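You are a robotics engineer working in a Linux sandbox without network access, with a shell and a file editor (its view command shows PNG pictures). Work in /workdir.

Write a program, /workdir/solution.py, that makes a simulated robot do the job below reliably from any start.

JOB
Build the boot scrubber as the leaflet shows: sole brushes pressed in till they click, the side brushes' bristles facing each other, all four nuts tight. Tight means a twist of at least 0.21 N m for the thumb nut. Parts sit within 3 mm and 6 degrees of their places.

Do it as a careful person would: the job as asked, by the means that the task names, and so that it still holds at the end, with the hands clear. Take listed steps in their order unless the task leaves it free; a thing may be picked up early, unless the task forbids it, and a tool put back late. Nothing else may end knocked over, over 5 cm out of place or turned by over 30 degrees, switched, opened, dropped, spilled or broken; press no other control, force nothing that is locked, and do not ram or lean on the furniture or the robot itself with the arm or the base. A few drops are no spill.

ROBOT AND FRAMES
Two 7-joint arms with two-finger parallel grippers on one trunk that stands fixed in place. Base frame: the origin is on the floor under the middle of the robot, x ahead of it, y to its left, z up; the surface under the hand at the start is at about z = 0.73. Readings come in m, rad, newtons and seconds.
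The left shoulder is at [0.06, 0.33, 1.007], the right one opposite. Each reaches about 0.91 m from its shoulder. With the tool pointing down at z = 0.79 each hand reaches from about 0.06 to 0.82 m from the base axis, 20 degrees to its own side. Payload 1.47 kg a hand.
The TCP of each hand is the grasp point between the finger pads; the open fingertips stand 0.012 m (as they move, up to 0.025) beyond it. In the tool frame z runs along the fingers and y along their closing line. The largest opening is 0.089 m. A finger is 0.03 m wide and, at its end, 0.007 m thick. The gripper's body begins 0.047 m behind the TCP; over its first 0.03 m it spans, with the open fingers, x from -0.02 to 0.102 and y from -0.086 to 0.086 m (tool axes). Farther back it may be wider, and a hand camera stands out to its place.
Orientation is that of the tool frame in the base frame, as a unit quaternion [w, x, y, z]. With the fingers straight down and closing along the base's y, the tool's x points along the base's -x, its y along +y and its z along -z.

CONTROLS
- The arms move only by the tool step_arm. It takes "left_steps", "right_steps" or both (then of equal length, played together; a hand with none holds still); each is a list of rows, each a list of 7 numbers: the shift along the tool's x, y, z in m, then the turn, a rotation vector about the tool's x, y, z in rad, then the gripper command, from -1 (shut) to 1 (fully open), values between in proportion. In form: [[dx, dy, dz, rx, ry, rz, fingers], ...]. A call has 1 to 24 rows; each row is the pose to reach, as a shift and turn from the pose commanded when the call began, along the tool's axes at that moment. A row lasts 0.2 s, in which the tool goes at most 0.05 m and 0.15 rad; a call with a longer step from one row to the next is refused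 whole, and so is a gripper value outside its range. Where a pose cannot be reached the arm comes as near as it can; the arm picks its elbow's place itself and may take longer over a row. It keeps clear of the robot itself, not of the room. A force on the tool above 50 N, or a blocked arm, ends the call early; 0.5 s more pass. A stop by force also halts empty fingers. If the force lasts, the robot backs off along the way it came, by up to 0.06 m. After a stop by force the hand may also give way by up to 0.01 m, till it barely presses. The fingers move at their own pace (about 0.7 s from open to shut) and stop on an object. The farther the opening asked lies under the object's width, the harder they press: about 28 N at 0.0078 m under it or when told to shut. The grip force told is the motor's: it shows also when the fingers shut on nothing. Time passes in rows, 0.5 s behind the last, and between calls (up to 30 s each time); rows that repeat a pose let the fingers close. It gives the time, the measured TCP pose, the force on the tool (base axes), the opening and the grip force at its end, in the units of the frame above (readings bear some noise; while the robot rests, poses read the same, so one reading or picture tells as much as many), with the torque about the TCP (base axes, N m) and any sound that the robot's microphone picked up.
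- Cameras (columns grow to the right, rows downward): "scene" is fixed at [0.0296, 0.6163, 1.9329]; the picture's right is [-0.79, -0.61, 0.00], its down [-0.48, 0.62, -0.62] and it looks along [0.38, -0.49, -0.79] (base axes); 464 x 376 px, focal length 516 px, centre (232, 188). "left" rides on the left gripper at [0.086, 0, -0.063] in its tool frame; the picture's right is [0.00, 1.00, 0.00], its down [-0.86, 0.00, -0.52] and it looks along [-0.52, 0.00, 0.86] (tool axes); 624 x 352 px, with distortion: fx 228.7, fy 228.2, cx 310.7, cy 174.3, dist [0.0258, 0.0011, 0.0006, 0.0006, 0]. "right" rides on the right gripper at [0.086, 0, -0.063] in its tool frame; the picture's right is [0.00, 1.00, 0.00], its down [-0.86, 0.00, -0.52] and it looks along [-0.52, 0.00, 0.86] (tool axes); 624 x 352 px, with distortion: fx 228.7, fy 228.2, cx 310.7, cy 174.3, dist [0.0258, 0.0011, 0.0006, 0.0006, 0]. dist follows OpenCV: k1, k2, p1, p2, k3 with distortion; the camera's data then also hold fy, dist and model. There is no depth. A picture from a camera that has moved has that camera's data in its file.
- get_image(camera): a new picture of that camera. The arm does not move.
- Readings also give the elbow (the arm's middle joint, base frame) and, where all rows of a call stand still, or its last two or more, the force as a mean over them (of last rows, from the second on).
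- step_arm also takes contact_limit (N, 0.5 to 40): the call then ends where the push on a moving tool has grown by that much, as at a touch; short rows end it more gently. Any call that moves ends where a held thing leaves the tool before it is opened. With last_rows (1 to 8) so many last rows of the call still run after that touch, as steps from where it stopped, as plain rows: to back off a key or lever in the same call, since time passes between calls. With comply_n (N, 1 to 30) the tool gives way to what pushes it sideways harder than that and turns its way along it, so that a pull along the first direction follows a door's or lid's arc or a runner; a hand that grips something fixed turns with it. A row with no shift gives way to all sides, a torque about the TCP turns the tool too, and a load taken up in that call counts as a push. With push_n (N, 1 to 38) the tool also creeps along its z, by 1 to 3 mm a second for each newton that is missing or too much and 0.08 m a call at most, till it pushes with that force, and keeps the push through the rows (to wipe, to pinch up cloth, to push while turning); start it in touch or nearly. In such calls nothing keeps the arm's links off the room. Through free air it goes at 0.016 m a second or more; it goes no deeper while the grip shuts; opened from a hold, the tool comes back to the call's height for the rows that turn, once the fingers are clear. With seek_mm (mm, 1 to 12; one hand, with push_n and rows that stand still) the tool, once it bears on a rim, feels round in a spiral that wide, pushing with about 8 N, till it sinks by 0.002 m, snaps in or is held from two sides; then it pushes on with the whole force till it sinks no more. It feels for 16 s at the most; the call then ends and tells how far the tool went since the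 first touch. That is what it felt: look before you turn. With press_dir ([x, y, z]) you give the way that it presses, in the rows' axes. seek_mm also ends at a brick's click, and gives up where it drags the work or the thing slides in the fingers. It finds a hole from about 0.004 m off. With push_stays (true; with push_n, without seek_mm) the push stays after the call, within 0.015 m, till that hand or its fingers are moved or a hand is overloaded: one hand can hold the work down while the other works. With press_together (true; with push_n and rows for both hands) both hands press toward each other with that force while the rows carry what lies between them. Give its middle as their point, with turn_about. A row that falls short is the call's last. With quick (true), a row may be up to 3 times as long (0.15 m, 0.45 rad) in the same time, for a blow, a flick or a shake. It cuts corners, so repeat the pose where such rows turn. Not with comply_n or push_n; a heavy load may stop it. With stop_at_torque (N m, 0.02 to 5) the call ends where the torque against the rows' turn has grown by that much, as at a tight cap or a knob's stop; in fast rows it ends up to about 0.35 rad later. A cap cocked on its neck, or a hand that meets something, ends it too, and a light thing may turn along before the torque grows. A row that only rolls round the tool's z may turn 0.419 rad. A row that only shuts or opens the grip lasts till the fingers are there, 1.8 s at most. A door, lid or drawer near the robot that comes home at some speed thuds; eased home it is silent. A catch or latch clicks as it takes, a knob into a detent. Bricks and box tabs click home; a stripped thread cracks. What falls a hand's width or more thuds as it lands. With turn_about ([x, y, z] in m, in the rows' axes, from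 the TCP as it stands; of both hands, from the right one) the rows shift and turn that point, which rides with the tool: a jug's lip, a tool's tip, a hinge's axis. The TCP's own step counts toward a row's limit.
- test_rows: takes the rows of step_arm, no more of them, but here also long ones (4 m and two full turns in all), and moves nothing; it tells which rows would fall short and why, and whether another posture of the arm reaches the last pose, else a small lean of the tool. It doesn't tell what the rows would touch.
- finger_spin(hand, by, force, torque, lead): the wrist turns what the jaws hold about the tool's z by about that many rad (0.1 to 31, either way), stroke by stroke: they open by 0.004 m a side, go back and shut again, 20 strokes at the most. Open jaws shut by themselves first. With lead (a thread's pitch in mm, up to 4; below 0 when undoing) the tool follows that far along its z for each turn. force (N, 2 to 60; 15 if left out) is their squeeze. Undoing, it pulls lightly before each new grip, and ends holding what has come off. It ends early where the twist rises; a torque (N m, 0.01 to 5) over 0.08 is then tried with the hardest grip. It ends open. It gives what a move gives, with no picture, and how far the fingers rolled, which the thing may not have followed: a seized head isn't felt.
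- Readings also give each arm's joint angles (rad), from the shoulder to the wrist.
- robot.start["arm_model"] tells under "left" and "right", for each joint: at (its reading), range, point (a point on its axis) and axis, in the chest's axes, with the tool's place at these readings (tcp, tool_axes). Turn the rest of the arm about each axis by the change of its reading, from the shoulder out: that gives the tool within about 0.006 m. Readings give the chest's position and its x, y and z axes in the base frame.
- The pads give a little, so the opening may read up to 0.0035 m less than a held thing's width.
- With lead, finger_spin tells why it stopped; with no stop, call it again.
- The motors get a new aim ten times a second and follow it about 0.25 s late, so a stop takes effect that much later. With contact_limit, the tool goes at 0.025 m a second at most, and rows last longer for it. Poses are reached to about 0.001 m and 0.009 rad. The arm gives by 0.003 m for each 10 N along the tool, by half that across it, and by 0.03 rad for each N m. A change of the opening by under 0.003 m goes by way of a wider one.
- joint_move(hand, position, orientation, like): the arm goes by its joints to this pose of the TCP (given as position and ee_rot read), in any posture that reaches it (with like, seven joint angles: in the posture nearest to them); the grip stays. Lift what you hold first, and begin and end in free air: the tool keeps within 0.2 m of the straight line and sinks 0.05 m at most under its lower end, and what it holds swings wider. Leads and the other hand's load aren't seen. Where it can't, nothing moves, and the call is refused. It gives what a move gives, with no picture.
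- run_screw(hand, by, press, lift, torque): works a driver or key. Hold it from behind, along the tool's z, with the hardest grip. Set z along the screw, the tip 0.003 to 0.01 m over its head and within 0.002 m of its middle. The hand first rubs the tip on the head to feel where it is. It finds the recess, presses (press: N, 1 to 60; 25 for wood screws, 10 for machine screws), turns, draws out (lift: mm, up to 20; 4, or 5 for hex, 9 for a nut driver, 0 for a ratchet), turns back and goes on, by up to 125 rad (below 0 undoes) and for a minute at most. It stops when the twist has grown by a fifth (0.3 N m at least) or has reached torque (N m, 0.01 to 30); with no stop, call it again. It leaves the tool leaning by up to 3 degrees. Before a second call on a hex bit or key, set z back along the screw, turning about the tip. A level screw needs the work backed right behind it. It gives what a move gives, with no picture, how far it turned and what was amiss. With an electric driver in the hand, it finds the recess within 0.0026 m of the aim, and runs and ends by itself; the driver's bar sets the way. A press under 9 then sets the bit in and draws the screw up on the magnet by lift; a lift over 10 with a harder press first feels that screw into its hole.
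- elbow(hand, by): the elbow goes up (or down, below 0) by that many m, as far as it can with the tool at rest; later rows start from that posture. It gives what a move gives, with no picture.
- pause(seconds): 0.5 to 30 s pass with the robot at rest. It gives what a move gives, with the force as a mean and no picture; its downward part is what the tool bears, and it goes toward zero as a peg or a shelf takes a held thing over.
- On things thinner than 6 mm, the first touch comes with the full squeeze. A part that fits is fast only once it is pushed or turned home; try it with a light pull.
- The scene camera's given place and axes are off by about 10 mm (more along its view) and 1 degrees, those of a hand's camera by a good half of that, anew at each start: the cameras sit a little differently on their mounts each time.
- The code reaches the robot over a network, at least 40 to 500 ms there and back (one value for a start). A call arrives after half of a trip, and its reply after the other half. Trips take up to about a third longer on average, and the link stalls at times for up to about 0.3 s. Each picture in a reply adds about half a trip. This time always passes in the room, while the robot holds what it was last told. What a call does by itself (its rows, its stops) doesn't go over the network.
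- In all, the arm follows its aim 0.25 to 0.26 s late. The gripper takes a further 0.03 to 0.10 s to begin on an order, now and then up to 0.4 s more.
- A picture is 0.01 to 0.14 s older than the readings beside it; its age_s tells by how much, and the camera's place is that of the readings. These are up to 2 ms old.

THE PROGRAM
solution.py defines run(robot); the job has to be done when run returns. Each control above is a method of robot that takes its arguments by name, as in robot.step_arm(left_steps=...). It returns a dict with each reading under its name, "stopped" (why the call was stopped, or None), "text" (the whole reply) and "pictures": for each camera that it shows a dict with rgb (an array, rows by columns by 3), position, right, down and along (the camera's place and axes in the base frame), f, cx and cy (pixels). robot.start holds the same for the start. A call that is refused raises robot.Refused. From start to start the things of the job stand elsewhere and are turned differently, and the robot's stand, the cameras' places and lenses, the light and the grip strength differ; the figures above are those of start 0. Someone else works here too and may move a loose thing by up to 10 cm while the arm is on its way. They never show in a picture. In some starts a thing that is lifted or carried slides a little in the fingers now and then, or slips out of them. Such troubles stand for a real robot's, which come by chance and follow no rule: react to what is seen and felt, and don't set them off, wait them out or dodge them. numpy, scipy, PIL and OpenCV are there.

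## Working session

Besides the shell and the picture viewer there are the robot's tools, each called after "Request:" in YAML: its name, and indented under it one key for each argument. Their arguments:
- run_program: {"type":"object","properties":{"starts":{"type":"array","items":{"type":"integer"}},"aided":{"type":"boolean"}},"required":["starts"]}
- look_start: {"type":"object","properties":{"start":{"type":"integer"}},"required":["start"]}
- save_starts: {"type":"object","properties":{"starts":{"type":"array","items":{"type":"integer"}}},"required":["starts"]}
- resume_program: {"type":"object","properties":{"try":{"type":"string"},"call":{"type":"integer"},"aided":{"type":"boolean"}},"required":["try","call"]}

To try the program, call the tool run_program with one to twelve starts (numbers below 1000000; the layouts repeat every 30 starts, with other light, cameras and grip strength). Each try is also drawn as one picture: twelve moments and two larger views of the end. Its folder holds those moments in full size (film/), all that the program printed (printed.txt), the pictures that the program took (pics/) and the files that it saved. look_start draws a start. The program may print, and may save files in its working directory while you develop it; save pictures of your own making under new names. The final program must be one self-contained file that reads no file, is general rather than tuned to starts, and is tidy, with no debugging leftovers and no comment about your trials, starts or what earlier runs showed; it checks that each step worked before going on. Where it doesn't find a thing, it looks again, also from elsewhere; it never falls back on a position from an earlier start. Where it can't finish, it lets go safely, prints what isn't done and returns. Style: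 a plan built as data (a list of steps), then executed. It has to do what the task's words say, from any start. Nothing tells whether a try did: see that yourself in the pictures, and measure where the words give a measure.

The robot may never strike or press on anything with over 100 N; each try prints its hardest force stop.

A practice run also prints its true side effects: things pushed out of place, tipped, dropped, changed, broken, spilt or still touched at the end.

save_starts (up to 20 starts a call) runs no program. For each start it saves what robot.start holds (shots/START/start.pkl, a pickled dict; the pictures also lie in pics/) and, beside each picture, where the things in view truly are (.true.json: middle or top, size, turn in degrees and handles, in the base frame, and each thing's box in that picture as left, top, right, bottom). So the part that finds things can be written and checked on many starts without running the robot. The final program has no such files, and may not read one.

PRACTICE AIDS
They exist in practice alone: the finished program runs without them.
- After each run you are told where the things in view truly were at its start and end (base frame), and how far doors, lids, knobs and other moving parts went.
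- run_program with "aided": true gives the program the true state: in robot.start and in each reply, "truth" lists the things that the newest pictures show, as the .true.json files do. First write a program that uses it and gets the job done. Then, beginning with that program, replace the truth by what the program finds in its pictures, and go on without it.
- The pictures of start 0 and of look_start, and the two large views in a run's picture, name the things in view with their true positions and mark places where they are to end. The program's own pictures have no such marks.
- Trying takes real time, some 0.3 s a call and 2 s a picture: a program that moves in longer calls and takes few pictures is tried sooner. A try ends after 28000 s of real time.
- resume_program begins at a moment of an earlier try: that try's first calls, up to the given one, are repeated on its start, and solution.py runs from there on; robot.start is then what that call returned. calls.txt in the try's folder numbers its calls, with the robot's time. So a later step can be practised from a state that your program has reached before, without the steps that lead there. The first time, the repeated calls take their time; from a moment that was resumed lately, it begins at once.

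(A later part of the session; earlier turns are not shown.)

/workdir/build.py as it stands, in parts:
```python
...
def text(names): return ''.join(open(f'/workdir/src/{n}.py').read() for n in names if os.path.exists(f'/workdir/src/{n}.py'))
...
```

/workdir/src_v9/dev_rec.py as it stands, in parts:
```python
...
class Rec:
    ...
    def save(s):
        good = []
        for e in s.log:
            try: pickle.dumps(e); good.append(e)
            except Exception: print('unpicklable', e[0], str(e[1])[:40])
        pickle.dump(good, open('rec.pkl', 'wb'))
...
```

Request:
run_program:
  starts: [1080,1084,1086,1088,1091,1095,1099,1100,1102,1104,1106,1108]

```text
start 1080: the program ran to its end; ended at 1738 s after 474 calls; force stops 0; side effects: none; picture: runs/026_start1080/film.png
truly, at the start (base frame, m): spacer sleeve middle [0.369, 0.091, 0.764], turned -116.0 degrees; spacer sleeve middle [0.36, 0.04, 0.764], turned 126.0 degrees; spacer sleeve middle [0.7, 0.249, 0.764], turned 79.0 degrees; spacer sleeve middle [0.581, 0.184, 0.764], turned 35.0 degrees; side brush middle [0.598, -0.285, 0.762], turned 0.0 degrees; mud bar middle [0.46, -0.305, 0.766], turned -90.0 degrees; side brush middle [0.748, -0.34, 0.755], turned 173.0 degrees; mud bar middle [0.53, -0.305, 0.766], turned -90.0 degrees; sole brush middle [0.48, 0.275, 0.762], turned -90.0 degrees; sole brush middle [0.565, 0.275, 0.762], turned -90.0 degrees; sole brush middle [0.65, 0.275, 0.762], turned -90.0 degrees; thumb nut middle [0.394, -0.468, 0.738], turned 166.0 degrees; thumb nut middle [0.466, -0.165, 0.75], turned -122.0 degrees; thumb nut middle [0.415, -0.191, 0.75], turned 0.0 degrees; thumb nut middle [0.407, -0.35, 0.75], turned 51.0 degrees; boot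 scrubber base middle [0.565, -0.005, 0.796], turned -90.0 degrees
truly, at the end (base frame, m): spacer sleeve middle [0.63, -0.097, 0.774], turned 34.0 degrees; spacer sleeve middle [0.63, 0.087, 0.774], turned -3.0 degrees; spacer sleeve middle [0.5, -0.097, 0.774], turned -99.0 degrees; spacer sleeve middle [0.5, 0.088, 0.774], turned 61.0 degrees; side brush middle [0.564, 0.075, 0.817], turned -90.0 degrees; mud bar middle [0.445, -0.004, 0.776], turned -90.0 degrees; side brush middle [0.564, -0.085, 0.817], turned 90.0 degrees; mud bar middle [0.685, -0.004, 0.776], turned -90.0 degrees; sole brush middle [0.627, -0.005, 0.772], turned 90.0 degrees; sole brush middle [0.503, -0.005, 0.772], turned 90.0 degrees; sole brush middle [0.565, -0.005, 0.772], turned 90.0 degrees; thumb nut middle [0.5, -0.097, 0.845], turned 98.0 degrees; thumb nut middle [0.63, -0.097, 0.845], turned -100.0 degrees; thumb nut middle [0.63, 0.087, 0.845], turned 137.0 degrees; thumb nut middle [0.5, 0.087, 0.845], turned -89.0 degrees
The boot scrubber is built.

start 1084: the program ran to its end; ended at 1860 s after 545 calls; force stops 0; side effects: none; picture: runs/026_start1084/film.png
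truly, at the start (base frame, m): spacer sleeve middle [0.381, 0.131, 0.764], turned -110.0 degrees; spacer sleeve middle [0.311, 0.102, 0.764], turned -178.0 degrees; spacer sleeve middle [0.234, 0.173, 0.752], turned 128.0 degrees; spacer sleeve middle [0.507, 0.161, 0.764], turned 81.0 degrees; side brush middle [0.498, -0.335, 0.762], turned 0.0 degrees; mud bar middle [0.36, -0.355, 0.766], turned -90.0 degrees; side brush middle [0.584, -0.335, 0.762], turned 0.0 degrees; mud bar middle [0.43, -0.355, 0.766], turned -90.0 degrees; sole brush middle [0.38, 0.225, 0.762], turned -90.0 degrees; sole brush middle [0.465, 0.225, 0.762], turned -90.0 degrees; sole brush middle [0.55, 0.225, 0.762], turned -90.0 degrees; thumb nut middle [0.321, -0.231, 0.75], turned -73.0 degrees; thumb nut middle [0.273, -0.105, 0.75], turned 4.0 degrees; thumb nut middle [0.254, -0.517, 0.738], turned 85.0 degrees; thumb nut middle [0.232, -0.303, 0.744], turned -97.0 degrees; boot scrubber base middle [0.465, -0.055, 0.796], turned -90.0 degrees
truly, at the end (base frame, m): spacer sleeve middle [0.529, 0.038, 0.774], turned 126.0 degrees; spacer sleeve middle [0.53, -0.147, 0.774], turned -50.0 degrees; spacer sleeve middle [0.4, -0.147, 0.774], turned -130.0 degrees; side brush middle [0.465, 0.025, 0.817], turned -90.0 degrees; mud bar middle [0.345, -0.055, 0.776], turned -90.0 degrees; side brush middle [0.466, -0.135, 0.817], turned 90.0 degrees; mud bar middle [0.585, -0.056, 0.776], turned -90.0 degrees; sole brush middle [0.403, -0.055, 0.772], turned 90.0 degrees; sole brush middle [0.527, -0.055, 0.772], turned 90.0 degrees; sole brush middle [0.465, -0.055, 0.772], turned 90.0 degrees; thumb nut middle [0.53, 0.037, 0.845], turned 68.0 degrees; thumb nut middle [0.4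, 0.037, 0.845], turned -93.0 degrees; thumb nut middle [0.53, -0.147, 0.845], turned 57.0 degrees; thumb nut middle [0.4, -0.147, 0.845], turned 78.0 degrees
Setback with the sole brush in the middle pocket: the fingers met something on their way to the sole brush.
The boot scrubber is built.

start 1086: the program ran to its end; ended at 1888 s after 522 calls; force stops 0; side effects: none; picture: runs/026_start1086/film.png
truly, at the start (base frame, m): spacer sleeve middle [0.377, 0.13, 0.764], turned 62.0 degrees; spacer sleeve middle [0.34, 0.09, 0.764], turned -72.0 degrees; spacer sleeve middle [0.421, 0.129, 0.764], turned -172.0 degrees; spacer sleeve middle [0.43, 0.064, 0.764], turned -43.0 degrees; side brush middle [0.475, -0.396, 0.762], turned -1.0 degrees; mud bar middle [0.36, -0.405, 0.766], turned -90.0 degrees; side brush middle [0.603, -0.431, 0.762], turned -159.0 degrees; mud bar middle [0.43, -0.405, 0.766], turned -90.0 degrees; sole brush middle [0.256, -0.081, 0.762], turned -92.0 degrees; sole brush middle [0.465, 0.175, 0.762], turned -90.0 degrees; sole brush middle [0.55, 0.175, 0.762], turned -90.0 degrees; thumb nut middle [0.259, -0.231, 0.75], turned -78.0 degrees; thumb nut middle [0.348, -0.261, 0.75], turned -149.0 degrees; thumb nut middle [0.345, -0.575, 0.738], turned -36.0 degrees; thumb nut middle [0.274, -0.424, 0.75], turned -116.0 degrees; boot scrubber base middle [0.465, -0.105, 0.796], turned -90.0 degrees
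truly, at the end (base frame, m): spacer sleeve middle [0.53, -0.197, 0.774], turned -148.0 degrees; spacer sleeve middle [0.4, -0.013, 0.774], turned -91.0 degrees; spacer sleeve middle [0.399, -0.197, 0.774], turned 11.0 degrees; spacer sleeve middle [0.53, -0.013, 0.774], turned -66.0 degrees; side brush middle [0.465, -0.025, 0.817], turned -90.0 degrees; mud bar middle [0.345, -0.104, 0.776], turned -90.0 degrees; side brush middle [0.465, -0.185, 0.817], turned 90.0 degrees; mud bar middle [0.584, -0.105, 0.776], turned -90.0 degrees; sole brush middle [0.465, -0.105, 0.772], turned 90.0 degrees; sole brush middle [0.403, -0.105, 0.772], turned 90.0 degrees; sole brush middle [0.527, -0.105, 0.772], turned 90.0 degrees; thumb nut middle [0.4, -0.197, 0.845], turned -161.0 degrees; thumb nut middle [0.53, -0.013, 0.845], turned -2.0 degrees; thumb nut middle [0.4, -0.013, 0.845], turned 139.0 degrees; thumb nut middle [0.53, -0.197, 0.845], turned -166.0 degrees
Setback with the thumb nut tight on the far right stud: the part slipped from the right hand.
The boot scrubber is built.

start 1088: the program ran to its end; ended at 1916 s after 555 calls; force stops 0; side effects: none; picture: runs/026_start1088/film.png
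truly, at the start (base frame, m): spacer sleeve middle [0.352, -0.176, 0.764], turned -44.0 degrees; spacer sleeve middle [0.406, 0.059, 0.764], turned -55.0 degrees; spacer sleeve middle [0.379, 0.017, 0.764], turned 81.0 degrees; spacer sleeve middle [0.333, 0.165, 0.752], turned -63.0 degrees; side brush middle [0.598, -0.435, 0.762], turned 0.0 degrees; mud bar middle [0.46, -0.455, 0.766], turned -90.0 degrees; side brush middle [0.736, -0.468, 0.759], turned -51.0 degrees; mud bar middle [0.53, -0.455, 0.766], turned -90.0 degrees; sole brush middle [0.48, 0.125, 0.762], turned -90.0 degrees; sole brush middle [0.565, 0.125, 0.762], turned -90.0 degrees; sole brush middle [0.564, 0.023, 0.762], turned 169.0 degrees; thumb nut middle [0.387, -0.102, 0.75], turned 86.0 degrees; thumb nut middle [0.334, -0.525, 0.744], turned -98.0 degrees; thumb nut middle [0.471, -0.347, 0.75], turned 80.0 degrees; thumb nut middle [0.416, -0.559, 0.75], turned -128.0 degrees; blue work board middle [0.53, -0.155, 0.743], turned -90.0 degrees
truly, at the end (base frame, m): side brush middle [0.565, -0.075, 0.817], turned -90.0 degrees; mud bar middle [0.446, -0.155, 0.776], turned -90.0 degrees; side brush middle [0.565, -0.235, 0.817], turned 90.0 degrees; mud bar middle [0.685, -0.155, 0.776], turned -90.0 degrees; sole brush middle [0.503, -0.155, 0.772], turned 90.0 degrees; sole brush middle [0.627, -0.155, 0.772], turned 90.0 degrees; sole brush middle [0.565, -0.155, 0.772], turned -90.0 degrees; thumb nut middle [0.5, -0.063, 0.845], turned 16.0 degrees; thumb nut middle [0.5, -0.247, 0.845], turned 94.0 degrees; thumb nut middle [0.63, -0.247, 0.845], turned 100.0 degrees; thumb nut middle [0.63, -0.063, 0.845], turned -29.0 degrees
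Setback with the sleeve on the near right stud: the part slipped from the right hand.
Setback with the thumb nut tight on the near right stud: the part slipped from the right hand.
The boot scrubber is built.

start 1091: the program ran to its end; ended at 1876 s after 508 calls; force stops 0; side effects: none; picture: runs/026_start1091/film.png
truly, at the start (base frame, m): spacer sleeve middle [0.309, 0.184, 0.764], turned 5.0 degrees; spacer sleeve middle [0.441, 0.097, 0.764], turned 134.0 degrees; spacer sleeve middle [0.335, 0.138, 0.764], turned 90.0 degrees; spacer sleeve middle [0.38, 0.089, 0.764], turned -166.0 degrees; side brush middle [0.276, -0.093, 0.762], turned -174.0 degrees; mud bar middle [0.36, -0.355, 0.766], turned -90.0 degrees; side brush middle [0.629, -0.394, 0.76], turned 131.0 degrees; mud bar middle [0.43, -0.355, 0.766], turned -90.0 degrees; sole brush middle [0.38, 0.225, 0.762], turned -90.0 degrees; sole brush middle [0.465, 0.225, 0.762], turned -90.0 degrees; sole brush middle [0.55, 0.225, 0.762], turned -90.0 degrees; thumb nut middle [0.485, -0.377, 0.75], turned 18.0 degrees; thumb nut middle [0.406, -0.251, 0.75], turned 82.0 degrees; thumb nut middle [0.469, -0.448, 0.75], turned -157.0 degrees; thumb nut middle [0.314, -0.234, 0.75], turned -177.0 degrees; boot scrubber base middle [0.465, -0.055, 0.796], turned -90.0 degrees
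truly, at the end (base frame, m): side brush middle [0.464, -0.135, 0.817], turned 90.0 degrees; mud bar middle [0.345, -0.055, 0.776], turned -90.0 degrees; side brush middle [0.464, 0.025, 0.817], turned -90.0 degrees; mud bar middle [0.585, -0.055, 0.776], turned -90.0 degrees; sole brush middle [0.403, -0.055, 0.772], turned 90.0 degrees; sole brush middle [0.527, -0.055, 0.772], turned 90.0 degrees; sole brush middle [0.465, -0.055, 0.772], turned -90.0 degrees; thumb nut middle [0.53, -0.147, 0.845], turned 12.0 degrees; thumb nut middle [0.53, 0.037, 0.845], turned 133.0 degrees; thumb nut middle [0.4, -0.147, 0.845], turned 103.0 degrees; thumb nut middle [0.4, 0.037, 0.845], turned 40.0 degrees
Setback with the sole brush in the middle pocket: the sole brush has slid, or met something on its way.
Setback with the thumb nut tight on the far left stud: the part slipped from the right hand.
The boot scrubber is built.

start 1095: the program ran to its end; ended at 1648 s after 427 calls; force stops 0; side effects: none; picture: runs/026_start1095/film.png
truly, at the start (base frame, m): spacer sleeve middle [0.471, 0.135, 0.764], turned -29.0 degrees; spacer sleeve middle [0.284, 0.188, 0.752], turned 30.0 degrees; spacer sleeve middle [0.378, 0.193, 0.764], turned -160.0 degrees; spacer sleeve middle [0.304, 0.017, 0.764], turned -138.0 degrees; side brush middle [0.548, -0.335, 0.762], turned 0.0 degrees; mud bar middle [0.41, -0.355, 0.766], turned -90.0 degrees; side brush middle [0.699, -0.398, 0.758], turned 123.0 degrees; mud bar middle [0.48, -0.355, 0.766], turned -90.0 degrees; sole brush middle [0.43, 0.225, 0.762], turned -90.0 degrees; sole brush middle [0.531, 0.143, 0.762], turned 103.0 degrees; sole brush middle [0.6, 0.225, 0.762], turned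 -90.0 degrees; thumb nut middle [0.647, -0.217, 0.75], turned 80.0 degrees; thumb nut middle [0.316, -0.537, 0.738], turned -36.0 degrees; thumb nut middle [0.301, -0.056, 0.75], turned -11.0 degrees; thumb nut middle [0.326, -0.151, 0.75], turned -101.0 degrees; boot scrubber base middle [0.515, -0.055, 0.796], turned -90.0 degrees
truly, at the end (base frame, m): spacer sleeve middle [0.45, 0.037, 0.774], turned 9.0 degrees; spacer sleeve middle [0.58, -0.147, 0.774], turned -151.0 degrees; spacer sleeve middle [0.58, 0.037, 0.774], turned 137.0 degrees; spacer sleeve middle [0.45, -0.147, 0.774], turned -43.0 degrees; side brush middle [0.515, 0.025, 0.817], turned -90.0 degrees; mud bar middle [0.395, -0.055, 0.776], turned -90.0 degrees; side brush middle [0.516, -0.135, 0.817], turned 90.0 degrees; mud bar middle [0.635, -0.055, 0.776], turned -90.0 degrees; sole brush middle [0.515, -0.055, 0.772], turned 90.0 degrees; sole brush middle [0.453, -0.055, 0.772], turned -90.0 degrees; sole brush middle [0.577, -0.055, 0.772], turned 90.0 degrees; thumb nut middle [0.58, -0.147, 0.845], turned 43.0 degrees; thumb nut middle [0.45, -0.147, 0.845], turned -82.0 degrees; thumb nut middle [0.45, 0.037, 0.845], turned -113.0 degrees; thumb nut middle [0.58, 0.037, 0.845], turned 73.0 degrees
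The boot scrubber is built.

start 1099: the program ran to its end; ended at 1774 s after 459 calls; force stops 0; side effects: none; picture: runs/026_start1099/film.png
truly, at the start (base frame, m): spacer sleeve middle [0.284, 0.276, 0.752], turned -127.0 degrees; spacer sleeve middle [0.29, 0.236, 0.752], turned -85.0 degrees; spacer sleeve middle [0.398, 0.081, 0.764], turned -75.0 degrees; spacer sleeve middle [0.547, 0.049, 0.764], turned -133.0 degrees; side brush middle [0.548, -0.385, 0.762], turned 0.0 degrees; mud bar middle [0.41, -0.405, 0.766], turned -90.0 degrees; side brush middle [0.634, -0.385, 0.762], turned 0.0 degrees; mud bar middle [0.48, -0.405, 0.766], turned -90.0 degrees; sole brush middle [0.43, 0.175, 0.762], turned -90.0 degrees; sole brush middle [0.515, 0.175, 0.762], turned -90.0 degrees; sole brush middle [0.6, 0.175, 0.762], turned -90.0 degrees; thumb nut middle [0.372, -0.575, 0.738], turned -85.0 degrees; thumb nut middle [0.34, -0.414, 0.75], turned -7.0 degrees; thumb nut middle [0.305, -0.188, 0.75], turned 147.0 degrees; thumb nut middle [0.476, -0.302, 0.75], turned -26.0 degrees; boot scrubber base middle [0.515, -0.105, 0.796], turned -90.0 degrees
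truly, at the end (base frame, m): spacer sleeve middle [0.449, -0.196, 0.774], turned -8.0 degrees; spacer sleeve middle [0.58, -0.014, 0.774], turned -144.0 degrees; spacer sleeve middle [0.45, -0.012, 0.774], turned -103.0 degrees; side brush middle [0.515, -0.185, 0.817], turned 90.0 degrees; mud bar middle [0.395, -0.104, 0.776], turned -90.0 degrees; side brush middle [0.515, -0.025, 0.817], turned -90.0 degrees; mud bar middle [0.635, -0.106, 0.776], turned -90.0 degrees; sole brush middle [0.515, -0.105, 0.772], turned 90.0 degrees; sole brush middle [0.577, -0.105, 0.772], turned 90.0 degrees; sole brush middle [0.453, -0.105, 0.772], turned 90.0 degrees; thumb nut middle [0.449, -0.197, 0.845], turned -152.0 degrees; thumb nut middle [0.58, -0.013, 0.845], turned 107.0 degrees; thumb nut middle [0.45, -0.013, 0.845], turned -2.0 degrees; thumb nut middle [0.579, -0.197, 0.845], turned -30.0 degrees
Setback with the right side brush on its studs: the fingers met something on their way to the side brush.
The boot scrubber is built.

start 1100: the program ran to its end; ended at 1831 s after 435 calls; force stops 0; side effects: none; picture: runs/026_start1100/film.png
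truly, at the start (base frame, m): spacer sleeve middle [0.396, 0.085, 0.764], turned 1.0 degrees; spacer sleeve middle [0.592, 0.214, 0.764], turned 81.0 degrees; spacer sleeve middle [0.357, 0.197, 0.764], turned 101.0 degrees; spacer sleeve middle [0.33, 0.24, 0.752], turned -151.0 degrees; side brush middle [0.598, -0.235, 0.762], turned 0.0 degrees; mud bar middle [0.46, -0.255, 0.766], turned -90.0 degrees; side brush middle [0.749, -0.296, 0.758], turned -69.0 degrees; mud bar middle [0.53, -0.255, 0.766], turned -90.0 degrees; sole brush middle [0.48, 0.325, 0.762], turned -90.0 degrees; sole brush middle [0.565, 0.325, 0.762], turned -90.0 degrees; sole brush middle [0.65, 0.325, 0.762], turned -90.0 degrees; thumb nut middle [0.396, -0.096, 0.75], turned 32.0 degrees; thumb nut middle [0.412, -0.178, 0.75], turned -123.0 degrees; thumb nut middle [0.388, -0.426, 0.738], turned -133.0 degrees; thumb nut middle [0.367, -0.254, 0.75], turned 5.0 degrees; blue work board middle [0.53, 0.045, 0.743], turned -90.0 degrees
truly, at the end (base frame, m): spacer sleeve middle [0.63, 0.138, 0.774], turned 50.0 degrees; side brush middle [0.565, 0.125, 0.817], turned -90.0 degrees; mud bar middle [0.445, 0.046, 0.776], turned -90.0 degrees; mud bar middle [0.685, 0.045, 0.776], turned 90.0 degrees; sole brush middle [0.565, 0.045, 0.772], turned 90.0 degrees; sole brush middle [0.627, 0.045, 0.772], turned 90.0 degrees; sole brush middle [0.503, 0.045, 0.772], turned 90.0 degrees; thumb nut middle [0.63, 0.137, 0.845], turned 88.0 degrees
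The boot scrubber is built.

start 1102: the program ran to its end; ended at 1855 s after 466 calls; force stops 0; side effects: none; picture: runs/026_start1102/film.png
truly, at the start (base frame, m): spacer sleeve middle [0.647, 0.32, 0.764], turned 131.0 degrees; spacer sleeve middle [0.452, 0.241, 0.764], turned -140.0 degrees; spacer sleeve middle [0.282, 0.407, 0.752], turned -24.0 degrees; spacer sleeve middle [0.288, 0.292, 0.752], turned 163.0 degrees; side brush middle [0.548, -0.185, 0.762], turned 0.0 degrees; mud bar middle [0.41, -0.205, 0.766], turned -90.0 degrees; side brush middle [0.677, -0.247, 0.76], turned 43.0 degrees; mud bar middle [0.48, -0.205, 0.766], turned -90.0 degrees; sole brush middle [0.43, 0.375, 0.762], turned -90.0 degrees; sole brush middle [0.33, 0.159, 0.762], turned -87.0 degrees; sole brush middle [0.536, 0.291, 0.762], turned -72.0 degrees; thumb nut middle [0.409, -0.074, 0.75], turned 35.0 degrees; thumb nut middle [0.409, -0.362, 0.738], turned -28.0 degrees; thumb nut middle [0.301, -0.178, 0.75], turned -77.0 degrees; thumb nut middle [0.372, -0.251, 0.75], turned -143.0 degrees; boot scrubber base middle [0.515, 0.095, 0.796], turned -90.0 degrees
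truly, at the end (base frame, m): spacer sleeve middle [0.45, 0.187, 0.774], turned -171.0 degrees; spacer sleeve middle [0.58, 0.187, 0.774], turned 161.0 degrees; spacer sleeve middle [0.449, 0.003, 0.774], turned 67.0 degrees; spacer sleeve middle [0.58, 0.003, 0.774], turned -38.0 degrees; side brush middle [0.513, 0.015, 0.817], turned 90.0 degrees; mud bar middle [0.394, 0.096, 0.776], turned -90.0 degrees; side brush middle [0.515, 0.175, 0.817], turned -90.0 degrees; mud bar middle [0.635, 0.095, 0.776], turned -90.0 degrees; sole brush middle [0.452, 0.095, 0.772], turned 90.0 degrees; sole brush middle [0.514, 0.095, 0.772], turned 90.0 degrees; sole brush middle [0.576, 0.095, 0.772], turned 90.0 degrees; thumb nut middle [0.45, 0.187, 0.845], turned -124.0 degrees; thumb nut middle [0.449, 0.003, 0.845], turned -94.0 degrees; thumb nut middle [0.58, 0.187, 0.845], turned 56.0 degrees; thumb nut middle [0.579, 0.003, 0.845], turned -79.0 degrees
The boot scrubber is built.

start 1104: the program ran to its end; ended at 1845 s after 509 calls; force stops 0; side effects: none; picture: runs/026_start1104/film.png
truly, at the start (base frame, m): spacer sleeve middle [0.31, 0.143, 0.764], turned 51.0 degrees; spacer sleeve middle [0.621, 0.179, 0.764], turned 36.0 degrees; spacer sleeve middle [0.366, 0.163, 0.764], turned -87.0 degrees; spacer sleeve middle [0.331, 0.056, 0.764], turned -150.0 degrees; side brush middle [0.548, -0.285, 0.762], turned 0.0 degrees; mud bar middle [0.41, -0.305, 0.766], turned -90.0 degrees; side brush middle [0.687, -0.312, 0.759], turned 68.0 degrees; mud bar middle [0.48, -0.305, 0.766], turned -90.0 degrees; sole brush middle [0.43, 0.275, 0.762], turned -90.0 degrees; sole brush middle [0.515, 0.275, 0.762], turned -90.0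 degrees; sole brush middle [0.6, 0.275, 0.762], turned -90.0 degrees; thumb nut middle [0.332, -0.121, 0.75], turned -118.0 degrees; thumb nut middle [0.466, -0.192, 0.75], turned 14.0 degrees; thumb nut middle [0.335, -0.202, 0.75], turned 103.0 degrees; thumb nut middle [0.355, -0.48, 0.738], turned 111.0 degrees; boot scrubber base middle [0.515, -0.005, 0.796], turned -90.0 degrees
truly, at the end (base frame, m): spacer sleeve middle [0.449, 0.087, 0.774], turned 52.0 degrees; spacer sleeve middle [0.449, -0.097, 0.774], turned -144.0 degrees; spacer sleeve middle [0.579, 0.087, 0.774], turned -144.0 degrees; spacer sleeve middle [0.58, -0.097, 0.774], turned -66.0 degrees; side brush middle [0.515, -0.085, 0.817], turned 90.0 degrees; mud bar middle [0.395, -0.005, 0.776], turned -90.0 degrees; side brush middle [0.516, 0.075, 0.817], turned -90.0 degrees; mud bar middle [0.635, -0.004, 0.776], turned -90.0 degrees; sole brush middle [0.453, -0.005, 0.772], turned -90.0 degrees; sole brush middle [0.577, -0.005, 0.772], turned 90.0 degrees; sole brush middle [0.515, -0.005, 0.772], turned 90.0 degrees; thumb nut middle [0.58, -0.097, 0.845], turned -94.0 degrees; thumb nut middle [0.58, 0.087, 0.845], turned 117.0 degrees; thumb nut middle [0.45, 0.087, 0.845], turned -62.0 degrees; thumb nut middle [0.45, -0.097, 0.845], turned 44.0 degrees
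Setback with the sole brush in the near pocket: the sole brush has slid, or met something on its way.
Setback with the sleeve on the far right stud: the part slipped from the right hand.
The boot scrubber is built.

start 1106: the program ran to its end; ended at 1631 s after 420 calls; force stops 0; side effects: none; picture: runs/026_start1106/film.png
truly, at the start (base frame, m): spacer sleeve middle [0.655, 0.111, 0.764], turned -149.0 degrees; spacer sleeve middle [0.332, -0.015, 0.764], turned -83.0 degrees; spacer sleeve middle [0.474, 0.126, 0.764], turned -78.0 degrees; spacer sleeve middle [0.285, 0.387, 0.752], turned -74.0 degrees; side brush middle [0.548, -0.335, 0.762], turned 0.0 degrees; mud bar middle [0.41, -0.355, 0.766], turned -90.0 degrees; side brush middle [0.634, -0.335, 0.762], turned 0.0 degrees; mud bar middle [0.48, -0.355, 0.766], turned -90.0 degrees; sole brush middle [0.567, 0.128, 0.762], turned -174.0 degrees; sole brush middle [0.515, 0.225, 0.762], turned -90.0 degrees; sole brush middle [0.6, 0.225, 0.762], turned -90.0 degrees; thumb nut middle [0.509, -0.207, 0.75], turned -67.0 degrees; thumb nut middle [0.315, -0.373, 0.75], turned -15.0 degrees; thumb nut middle [0.333, -0.514, 0.738], turned -17.0 degrees; thumb nut middle [0.376, -0.418, 0.75], turned -88.0 degrees; boot scrubber base middle [0.515, -0.055, 0.796], turned -90.0 degrees
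truly, at the end (base frame, m): spacer sleeve middle [0.579, -0.147, 0.774], turned 99.0 degrees; spacer sleeve middle [0.45, 0.037, 0.774], turned -141.0 degrees; spacer sleeve middle [0.58, 0.037, 0.774], turned -108.0 degrees; spacer sleeve middle [0.45, -0.148, 0.774], turned 17.0 degrees; side brush middle [0.515, -0.135, 0.817], turned 90.0 degrees; mud bar middle [0.394, -0.055, 0.776], turned -90.0 degrees; side brush middle [0.514, 0.025, 0.817], turned -90.0 degrees; mud bar middle [0.635, -0.055, 0.776], turned -90.0 degrees; sole brush middle [0.515, -0.055, 0.772], turned 90.0 degrees; sole brush middle [0.577, -0.055, 0.772], turned 90.0 degrees; sole brush middle [0.453, -0.055, 0.772], turned 90.0 degrees; thumb nut middle [0.58, 0.037, 0.845], turned 45.0 degrees; thumb nut middle [0.58, -0.147, 0.845], turned 12.0 degrees; thumb nut middle [0.45, -0.147, 0.845], turned -86.0 degrees; thumb nut middle [0.45, 0.037, 0.845], turned 179.0 degrees
The boot scrubber is built.

start 1108: the program ran to its end; ended at 1785 s after 476 calls; force stops 0; side effects: none; picture: runs/026_start1108/film.png
truly, at the start (base frame, m): spacer sleeve middle [0.44, 0.089, 0.764], turned -175.0 degrees; spacer sleeve middle [0.385, 0.132, 0.764], turned 75.0 degrees; spacer sleeve middle [0.305, 0.196, 0.764], turned -2.0 degrees; spacer sleeve middle [0.337, 0.106, 0.764], turned 116.0 degrees; side brush middle [0.548, -0.335, 0.762], turned 0.0 degrees; mud bar middle [0.41, -0.355, 0.766], turned -90.0 degrees; side brush middle [0.691, -0.411, 0.759], turned 81.0 degrees; mud bar middle [0.48, -0.355, 0.766], turned -90.0 degrees; sole brush middle [0.43, 0.225, 0.762], turned -90.0 degrees; sole brush middle [0.515, 0.225, 0.762], turned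 -90.0 degrees; sole brush middle [0.6, 0.225, 0.762], turned -90.0 degrees; thumb nut middle [0.321, -0.065, 0.75], turned 51.0 degrees; thumb nut middle [0.308, -0.312, 0.75], turned 92.0 degrees; thumb nut middle [0.285, -0.427, 0.744], turned 94.0 degrees; thumb nut middle [0.457, -0.223, 0.75], turned 149.0 degrees; boot scrubber base middle [0.515, -0.055, 0.796], turned -90.0 degrees
truly, at the end (base frame, m): spacer sleeve middle [0.45, -0.147, 0.774], turned -54.0 degrees; spacer sleeve middle [0.581, 0.037, 0.774], turned 15.0 degrees; spacer sleeve middle [0.58, -0.147, 0.774], turned -172.0 degrees; spacer sleeve middle [0.45, 0.037, 0.774], turned 115.0 degrees; side brush middle [0.516, 0.025, 0.817], turned -90.0 degrees; mud bar middle [0.395, -0.054, 0.776], turned -90.0 degrees; side brush middle [0.515, -0.135, 0.817], turned 90.0 degrees; mud bar middle [0.635, -0.055, 0.776], turned -90.0 degrees; sole brush middle [0.515, -0.055, 0.772], turned 90.0 degrees; sole brush middle [0.577, -0.055, 0.772], turned 90.0 degrees; sole brush middle [0.453, -0.055, 0.772], turned 90.0 degrees; thumb nut middle [0.45, 0.037, 0.845], turned -48.0 degrees; thumb nut middle [0.58, -0.147, 0.845], turned 114.0 degrees; thumb nut middle [0.45, -0.147, 0.845], turned -80.0 degrees; thumb nut middle [0.58, 0.037, 0.845], turned -63.0 degrees
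The boot scrubber is built.
```

```bash
cd /workdir && ls runs/026_start1100 runs/026_start1100/film | head -40; ls runs/026_start1100/pics | tail -12; tail -5 runs/026_start1100/calls.txt | cut -c1-300; grep -n finger_spin runs/026_start1100/calls.txt | cut -c1-400 | tail -5
```

```text
runs/026_start1100:
calls.txt
film
film.png
pics
printed.txt
solution.py

runs/026_start1100/film:
00_0s.png
01_36s.png
02_98s.png
03_150s.png
04_254s.png
05_355s.png
06_554s.png
07_781s.png
08_971s.png
09_1168s.png
10_1587s.png
11_1831s.png
467_right.json
467_right.png
476_right.json
476_right.png
482_right.json
482_right.png
486_right.json
486_right.png
489_right.json
489_right.png
493_right.json
493_right.png
431 1823.8 s finger_spin
432 1824.3 s get_image
433 1826.1 s step_arm
434 1827.4 s elbow
435 1830.3 s joint_move
400:400 1549.3 s finger_spin
403:403 1586.6 s finger_spin
425:425 1714.0 s finger_spin
428:428 1775.3 s finger_spin
431:431 1823.8 s finger_spin
```

View /workdir/runs/026_start1100/film.png

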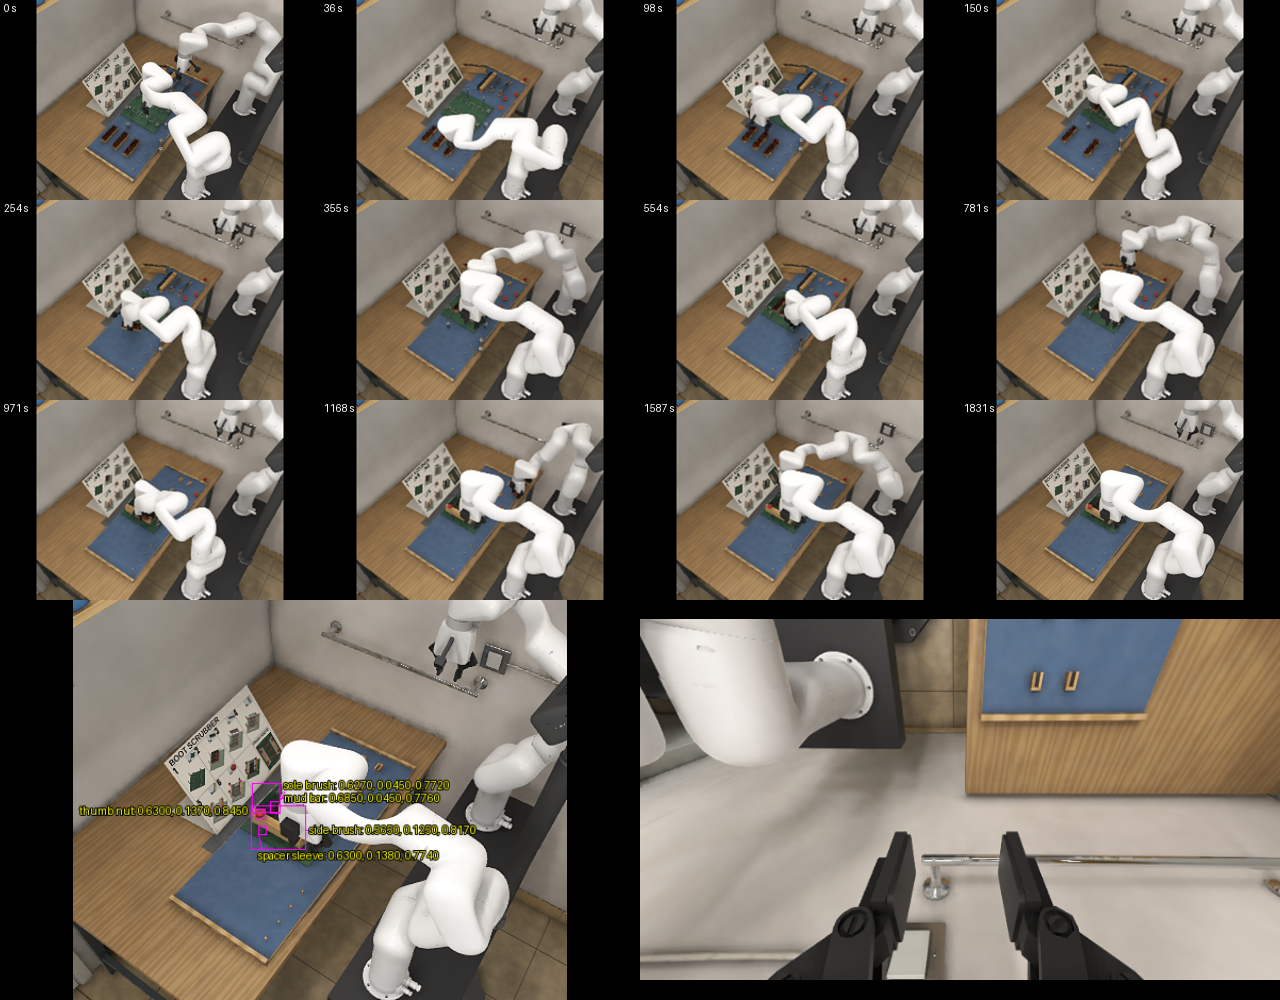

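```bash
cd /workdir && python - <<'E'
import glob
from PIL import Image, ImageDraw
rows=[]
for s in (1084,1088,1091,1099,1100):
    fs=sorted(glob.glob(f'runs/026_start{s}/pics/*_right.png')+glob.glob(f'runs/026_start{s}/pics/*_left.png'))
    print(s,len(fs),[f.split('/')[-1] for f in fs[-30:]])
    rows.append((s,[fs[-1],fs[-5],fs[-11]]))
im=Image.new('RGB',(624*3,352*5))
for r,(s,fs) in enumerate(rows):
    for c,f in enumerate(fs):
        t=Image.open(f).convert('RGB'); ImageDraw.Draw(t).text((4,4),f'{s} '+f.split('/')[-1],fill=(255,255,0)); im.paste(t,(624*c,352*r))
im.save('v/a.png')
E
```

```text
1084 124 ['508_left.png', '510_left.png', '512_left.png', '514_left.png', '519_right.png', '521_right.png', '523_right.png', '525_right.png', '527_right.png', '530_right.png', '545_left.png', '547_left.png', '549_left.png', '551_left.png', '553_left.png', '558_right.png', '560_right.png', '562_right.png', '564_right.png', '566_right.png', '568_right.png', '570_right.png', '572_right.png', '574_right.png', '578_left.png', '586_left.png', '592_left.png', '596_left.png', '599_left.png', '603_left.png']
1088 128 ['526_right.png', '528_right.png', '530_right.png', '532_right.png', '534_right.png', '536_right.png', '538_right.png', '540_right.png', '542_right.png', '545_right.png', '555_left.png', '557_left.png', '559_left.png', '561_left.png', '563_left.png', '568_right.png', '570_right.png', '572_right.png', '574_right.png', '576_right.png', '578_right.png', '580_right.png', '582_right.png', '584_right.png', '587_right.png', '598_right.png', '604_right.png', '608_right.png', '611_right.png', '615_right.png']
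1091 113 ['430_right.png', '432_right.png', '434_right.png', '436_right.png', '438_right.png', '440_right.png', '443_right.png', '453_right.png', '459_right.png', '463_right.png', '467_right.png', '470_right.png', '475_left.png', '488_left.png', '495_left.png', '499_left.png', '502_left.png', '506_left.png', '512_right.png', '521_right.png', '527_right.png', '531_right.png', '534_right.png', '538_right.png', '542_right.png', '550_right.png', '556_right.png', '560_right.png', '563_right.png', '567_right.png']
1099 94 ['358_right.png', '360_right.png', '362_right.png', '366_right.png', '375_right.png', '383_right.png', '388_right.png', '401_right.png', '407_right.png', '411_right.png', '415_right.png', '418_right.png', '423_left.png', '437_left.png', '444_left.png', '447_left.png', '451_left.png', '454_left.png', '460_right.png', '469_right.png', '475_right.png', '479_right.png', '482_right.png', '486_right.png', '490_right.png', '499_right.png', '505_right.png', '509_right.png', '512_right.png', '516_right.png']
1100 83 ['315_right.png', '329_right.png', '337_right.png', '342_right.png', '352_right.png', '361_right.png', '366_left.png', '380_left.png', '386_left.png', '390_left.png', '394_left.png', '397_left.png', '403_right.png', '417_right.png', '423_right.png', '427_right.png', '430_right.png', '434_right.png', '438_right.png', '446_right.png', '452_right.png', '456_right.png', '459_right.png', '463_right.png', '467_right.png', '476_right.png', '482_right.png', '486_right.png', '489_right.png', '493_right.png']
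```

View /workdir/v/a.png

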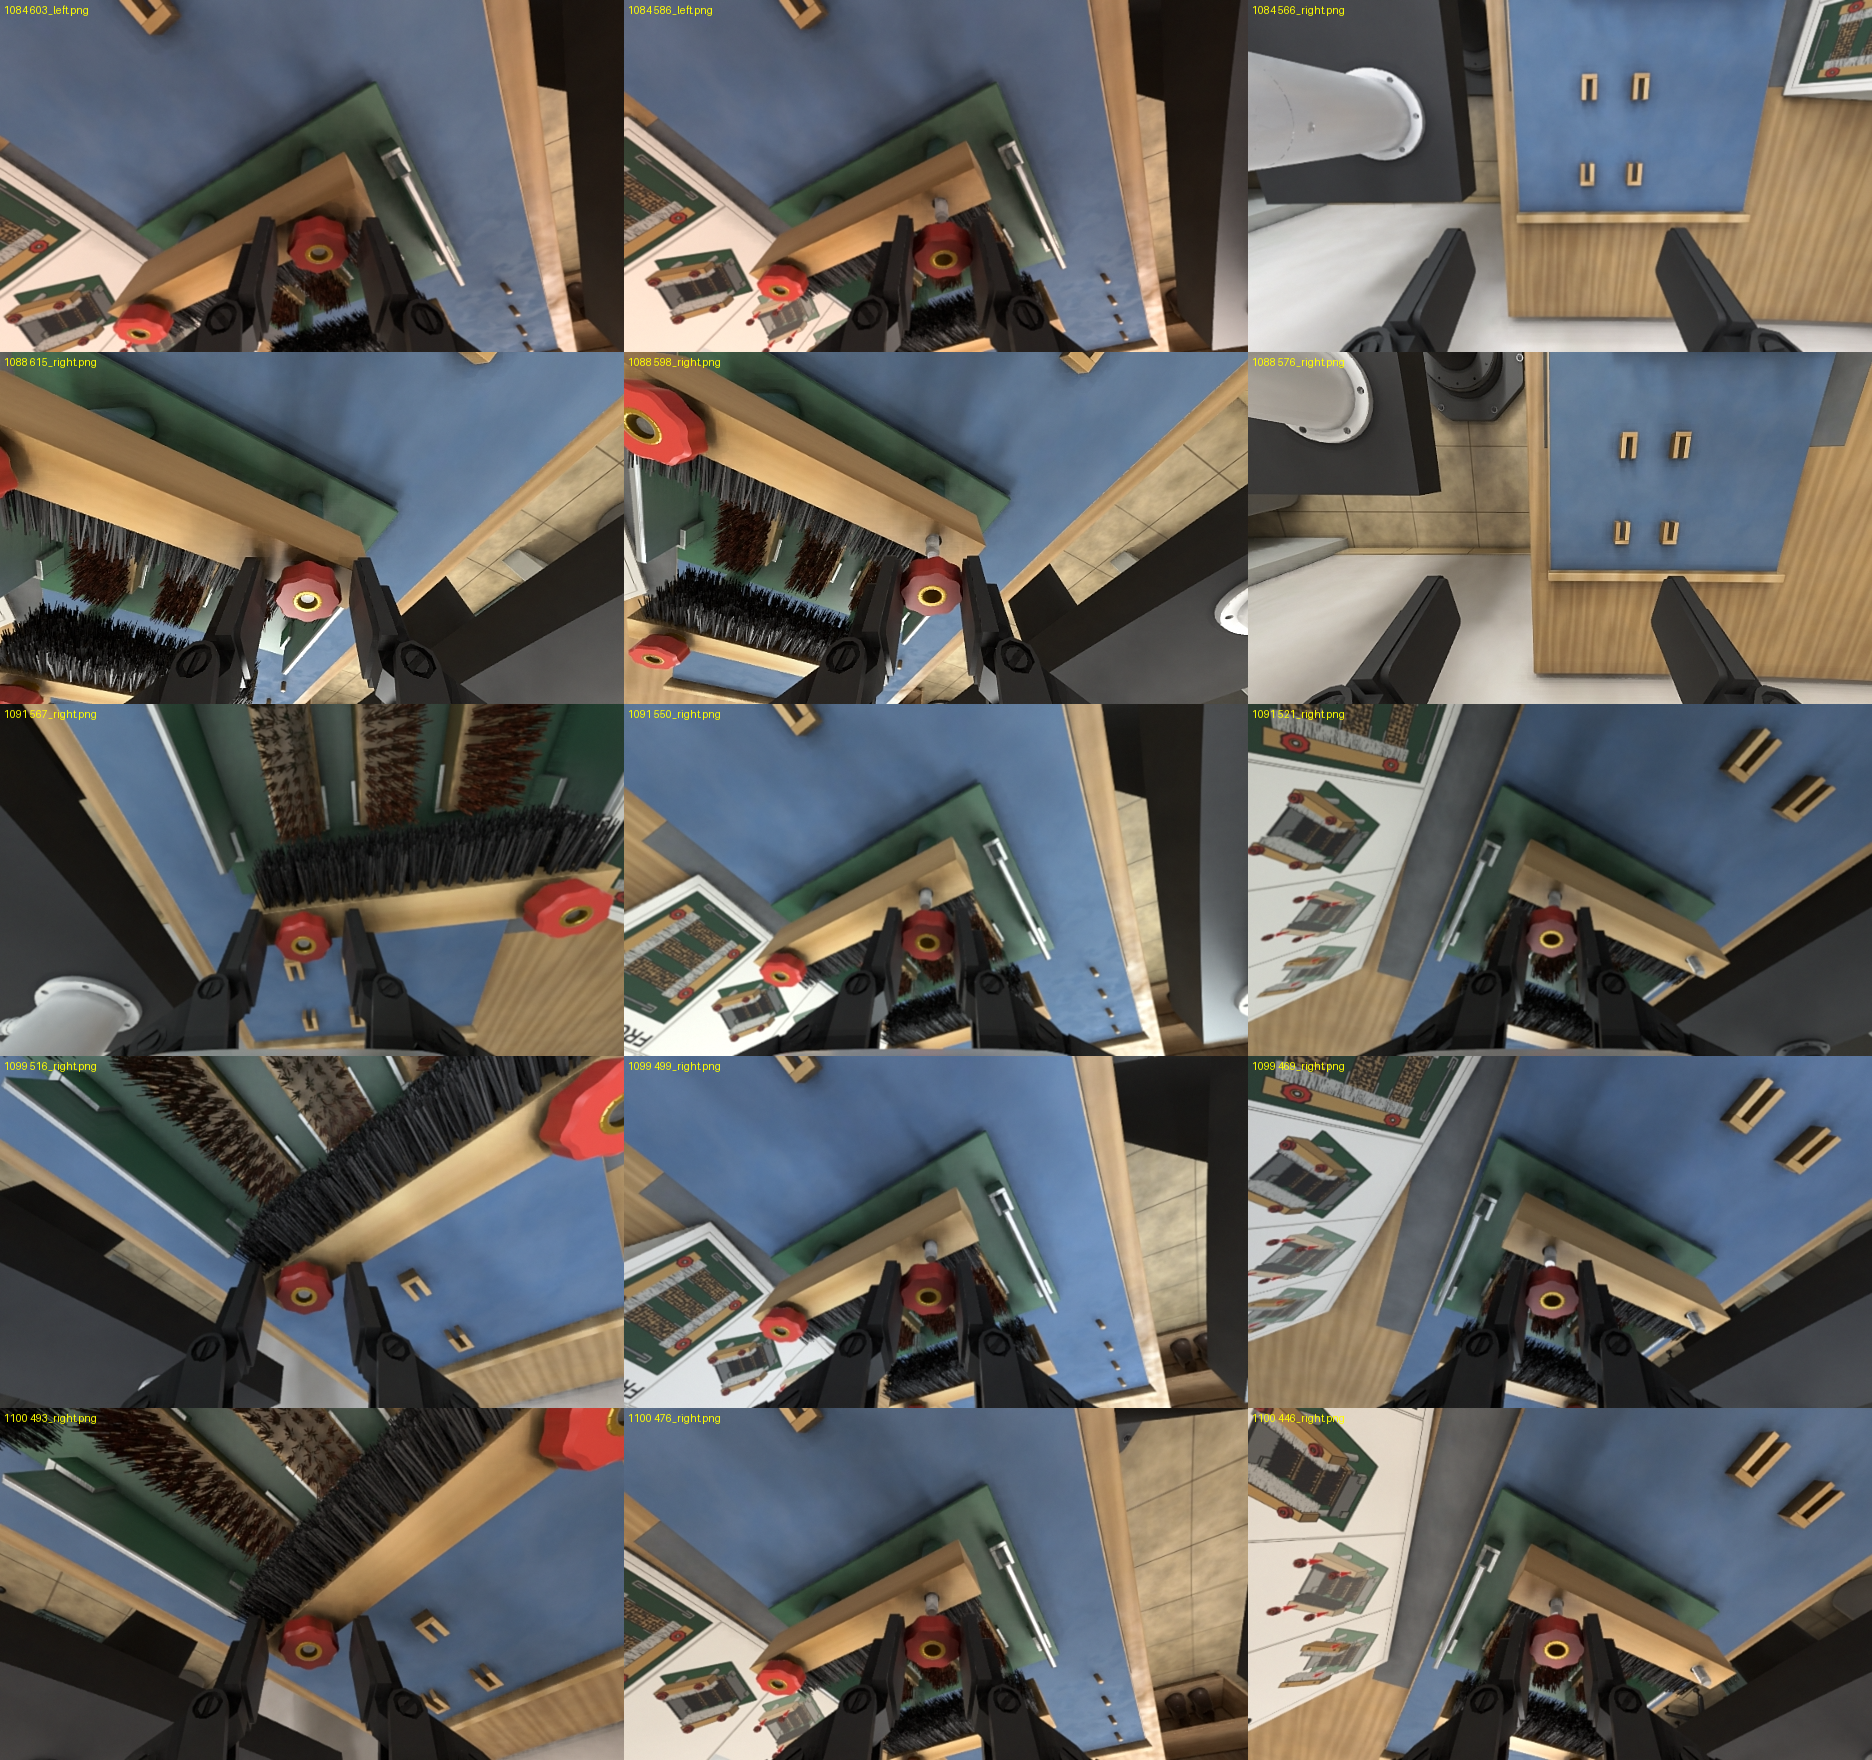

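```bash
cd /workdir && ls runs | grep -E "^023" | head -3; ls runs/023_start1060; cat dump.py | head -30; sed -n 1,64p src/dev_rec.py
```

```text
023_start1052
023_start1053
023_start1054
calls.txt
film
film.png
pics
printed.txt
rec.pkl
solution.py
import pickle,sys,numpy as np
np.set_printoptions(suppress=True,linewidth=200,precision=1)
log=pickle.load(open(f'runs/{sys.argv[1]}/rec.pkl','rb')); a,b=int(sys.argv[2]),int(sys.argv[3]); n=0; arm='left'
for name,kw,rep,t in log:
    if name=='note':
        if a<=n<=b and kw[0][1:] not in('follow_station',):
            st=kw[2]; h=[x['held'] for x in st['arms'] if x['held']]
            print('   ',kw[0],kw[1] if kw[0][0]=='!' or kw[0] in('<on_seat','<lower') else '',('held %s %.2f'%(h[0][2][:3,3]*1e3,h[0][3])) if h and kw[0]=='<regard' else '')
        continue
    if name!='start': n+=1
    if not a<=n<=b: continue
    arm=kw.get('hand') or kw.get('camera') or ('left' if 'left_steps' in kw else 'right')
    if 'refused' in rep: print(n,name,'REFUSED',rep['refused']); continue
    if name=='get_image':
        print(n,'pic',arm); continue
    ex=[l for l in rep['text'].split('\n') if not l.startswith(('clock','left_','right_','chest')) and 'joints allow' not in l]
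    print(n,name[:5],arm[0],rep['clock'],np.array(rep[arm+'_position'])*1e3,'F',np.array(rep[arm+'_contact_force']),'g%.1f'%(rep[arm+'_finger_gap']*1e3),{k:v for k,v in kw.items() if k in('contact_limit','push_n','seek_mm','by')} or '',' | '.join(ex).replace('the force on the tool changed by as much as was asked','TOUCH').replace("; the commanded pose now lies on the row's line, as far along as the tool got",'')[:150])


# ---- development only: records all calls
import pickle, time, traceback
np.set_printoptions(suppress=True, linewidth=200, precision=4)
CAP = 3800
class Rec:
    def __init__(s, robot):
        s.r = robot; s.start = robot.start; s.Refused = robot.Refused; s.log = []; s.t0 = time.time(); s.clock = 0; s.n = 0
        s.add('start', {}, robot.start)
    def add(s, name, kw, rep):
        rep = dict(rep); pics = {}; rep['aim'] = s.__dict__.get('aim')
        for k, p in (rep.get('pictures') or {}).items():
            p = dict(p); p['rgb'] = cv2.imencode('.png', np.asarray(p['rgb']))[1]; pics[k] = p
        rep['pictures'] = pics; s.log.append((name, kw, rep, time.time() - s.t0)); s.clock = rep.get('clock', s.clock)
    def note(s, *a): s.log.append(('note', a, {}, time.time() - s.t0))
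    def save(s):
        good = []
        for e in s.log:
            try: pickle.dumps(e); good.append(e)
            except Exception: print('unpicklable', e[0], str(e[1])[:40])
        pickle.dump(good, open('rec.pkl', 'wb'))
    def __getattr__(s, name):
        def f(**kw):
            s.n += 1
            if s.clock > CAP: raise RuntimeError('cap')
            try: rep = getattr(s.r, name)(**kw)
            except s.Refused as e:
                s.log.append((name, kw, {'refused': str(e), 'pictures': {}}, time.time() - s.t0)); raise
            s.add(name, kw, rep); return rep
        return f
def plain(x):
    if isinstance(x, Part): return ('part', x.kind.name, x.pose, x.score)
    if isinstance(x, Step): return ('step', PLAN.index(x))
    if isinstance(x, Arm): return x.name
    if isinstance(x, Move): return ('move', x.arm.name, plain(x.part), x.hold, x.grasp.tool, x.opening, x.goal, x.is_final, x.cost, plain(x.onward))
    if isinstance(x, View): return 'view'
    if isinstance(x, Kind): return x.name
    if isinstance(x, (list, tuple)): return [plain(y) for y in x]
    return x if x is None or isinstance(x, (np.ndarray, np.generic, int, float, str)) else type(x).__name__
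def state(j):
    return dict(station=j.station, leaflet=j.leaflet.frames, done=[PLAN.index(x) for x in j.done], loose=plain(j.loose), astray=plain(j.astray), clock=j.robot.clock, n=j.robot.n,
                arms=[dict(mount=a.mount, bias=a.bias, gain=a.gain, held=plain(a.held), pose=a.pose, aim=a.aim, gap=a.gap, click=a.has_clicked()) for a in j.arms])
def traced(cls, name):
    f = getattr(cls, name)
    def g(self, *a, **k):
        self.robot.note('>' + name, plain(a), state(self))
        try: r = f(self, *a, **k)
        except Setback as e:
            self.robot.note('!' + name, str(e), state(self)); raise
        self.robot.note('<' + name, plain(r), state(self)); return r
    setattr(cls, name, g)
for _n in 'find_station find_loose follow_station survey circle tour'.split(): traced(Bench, _n)
for _n in 'take push_out hand_over bring regard set_aside click_in slide_in press_home insert on_seat tighten take_stock carry_out'.split(): traced(Job, _n)
_rows = Arm.rows
def rows(self, targets, **o):
    self.robot.aim = targets[-1]; return _rows(self, targets, **o)
Arm.rows = rows
_run = run
def run(robot):
    rec = Rec(robot)
    try: _run(rec)
    except Exception: print(traceback.format_exc()[-300:] if rec.clock <= CAP else 'CAP')
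    finally: rec.save(); print('clock', rec.clock, 'wall', round(time.time() - rec.t0))
```

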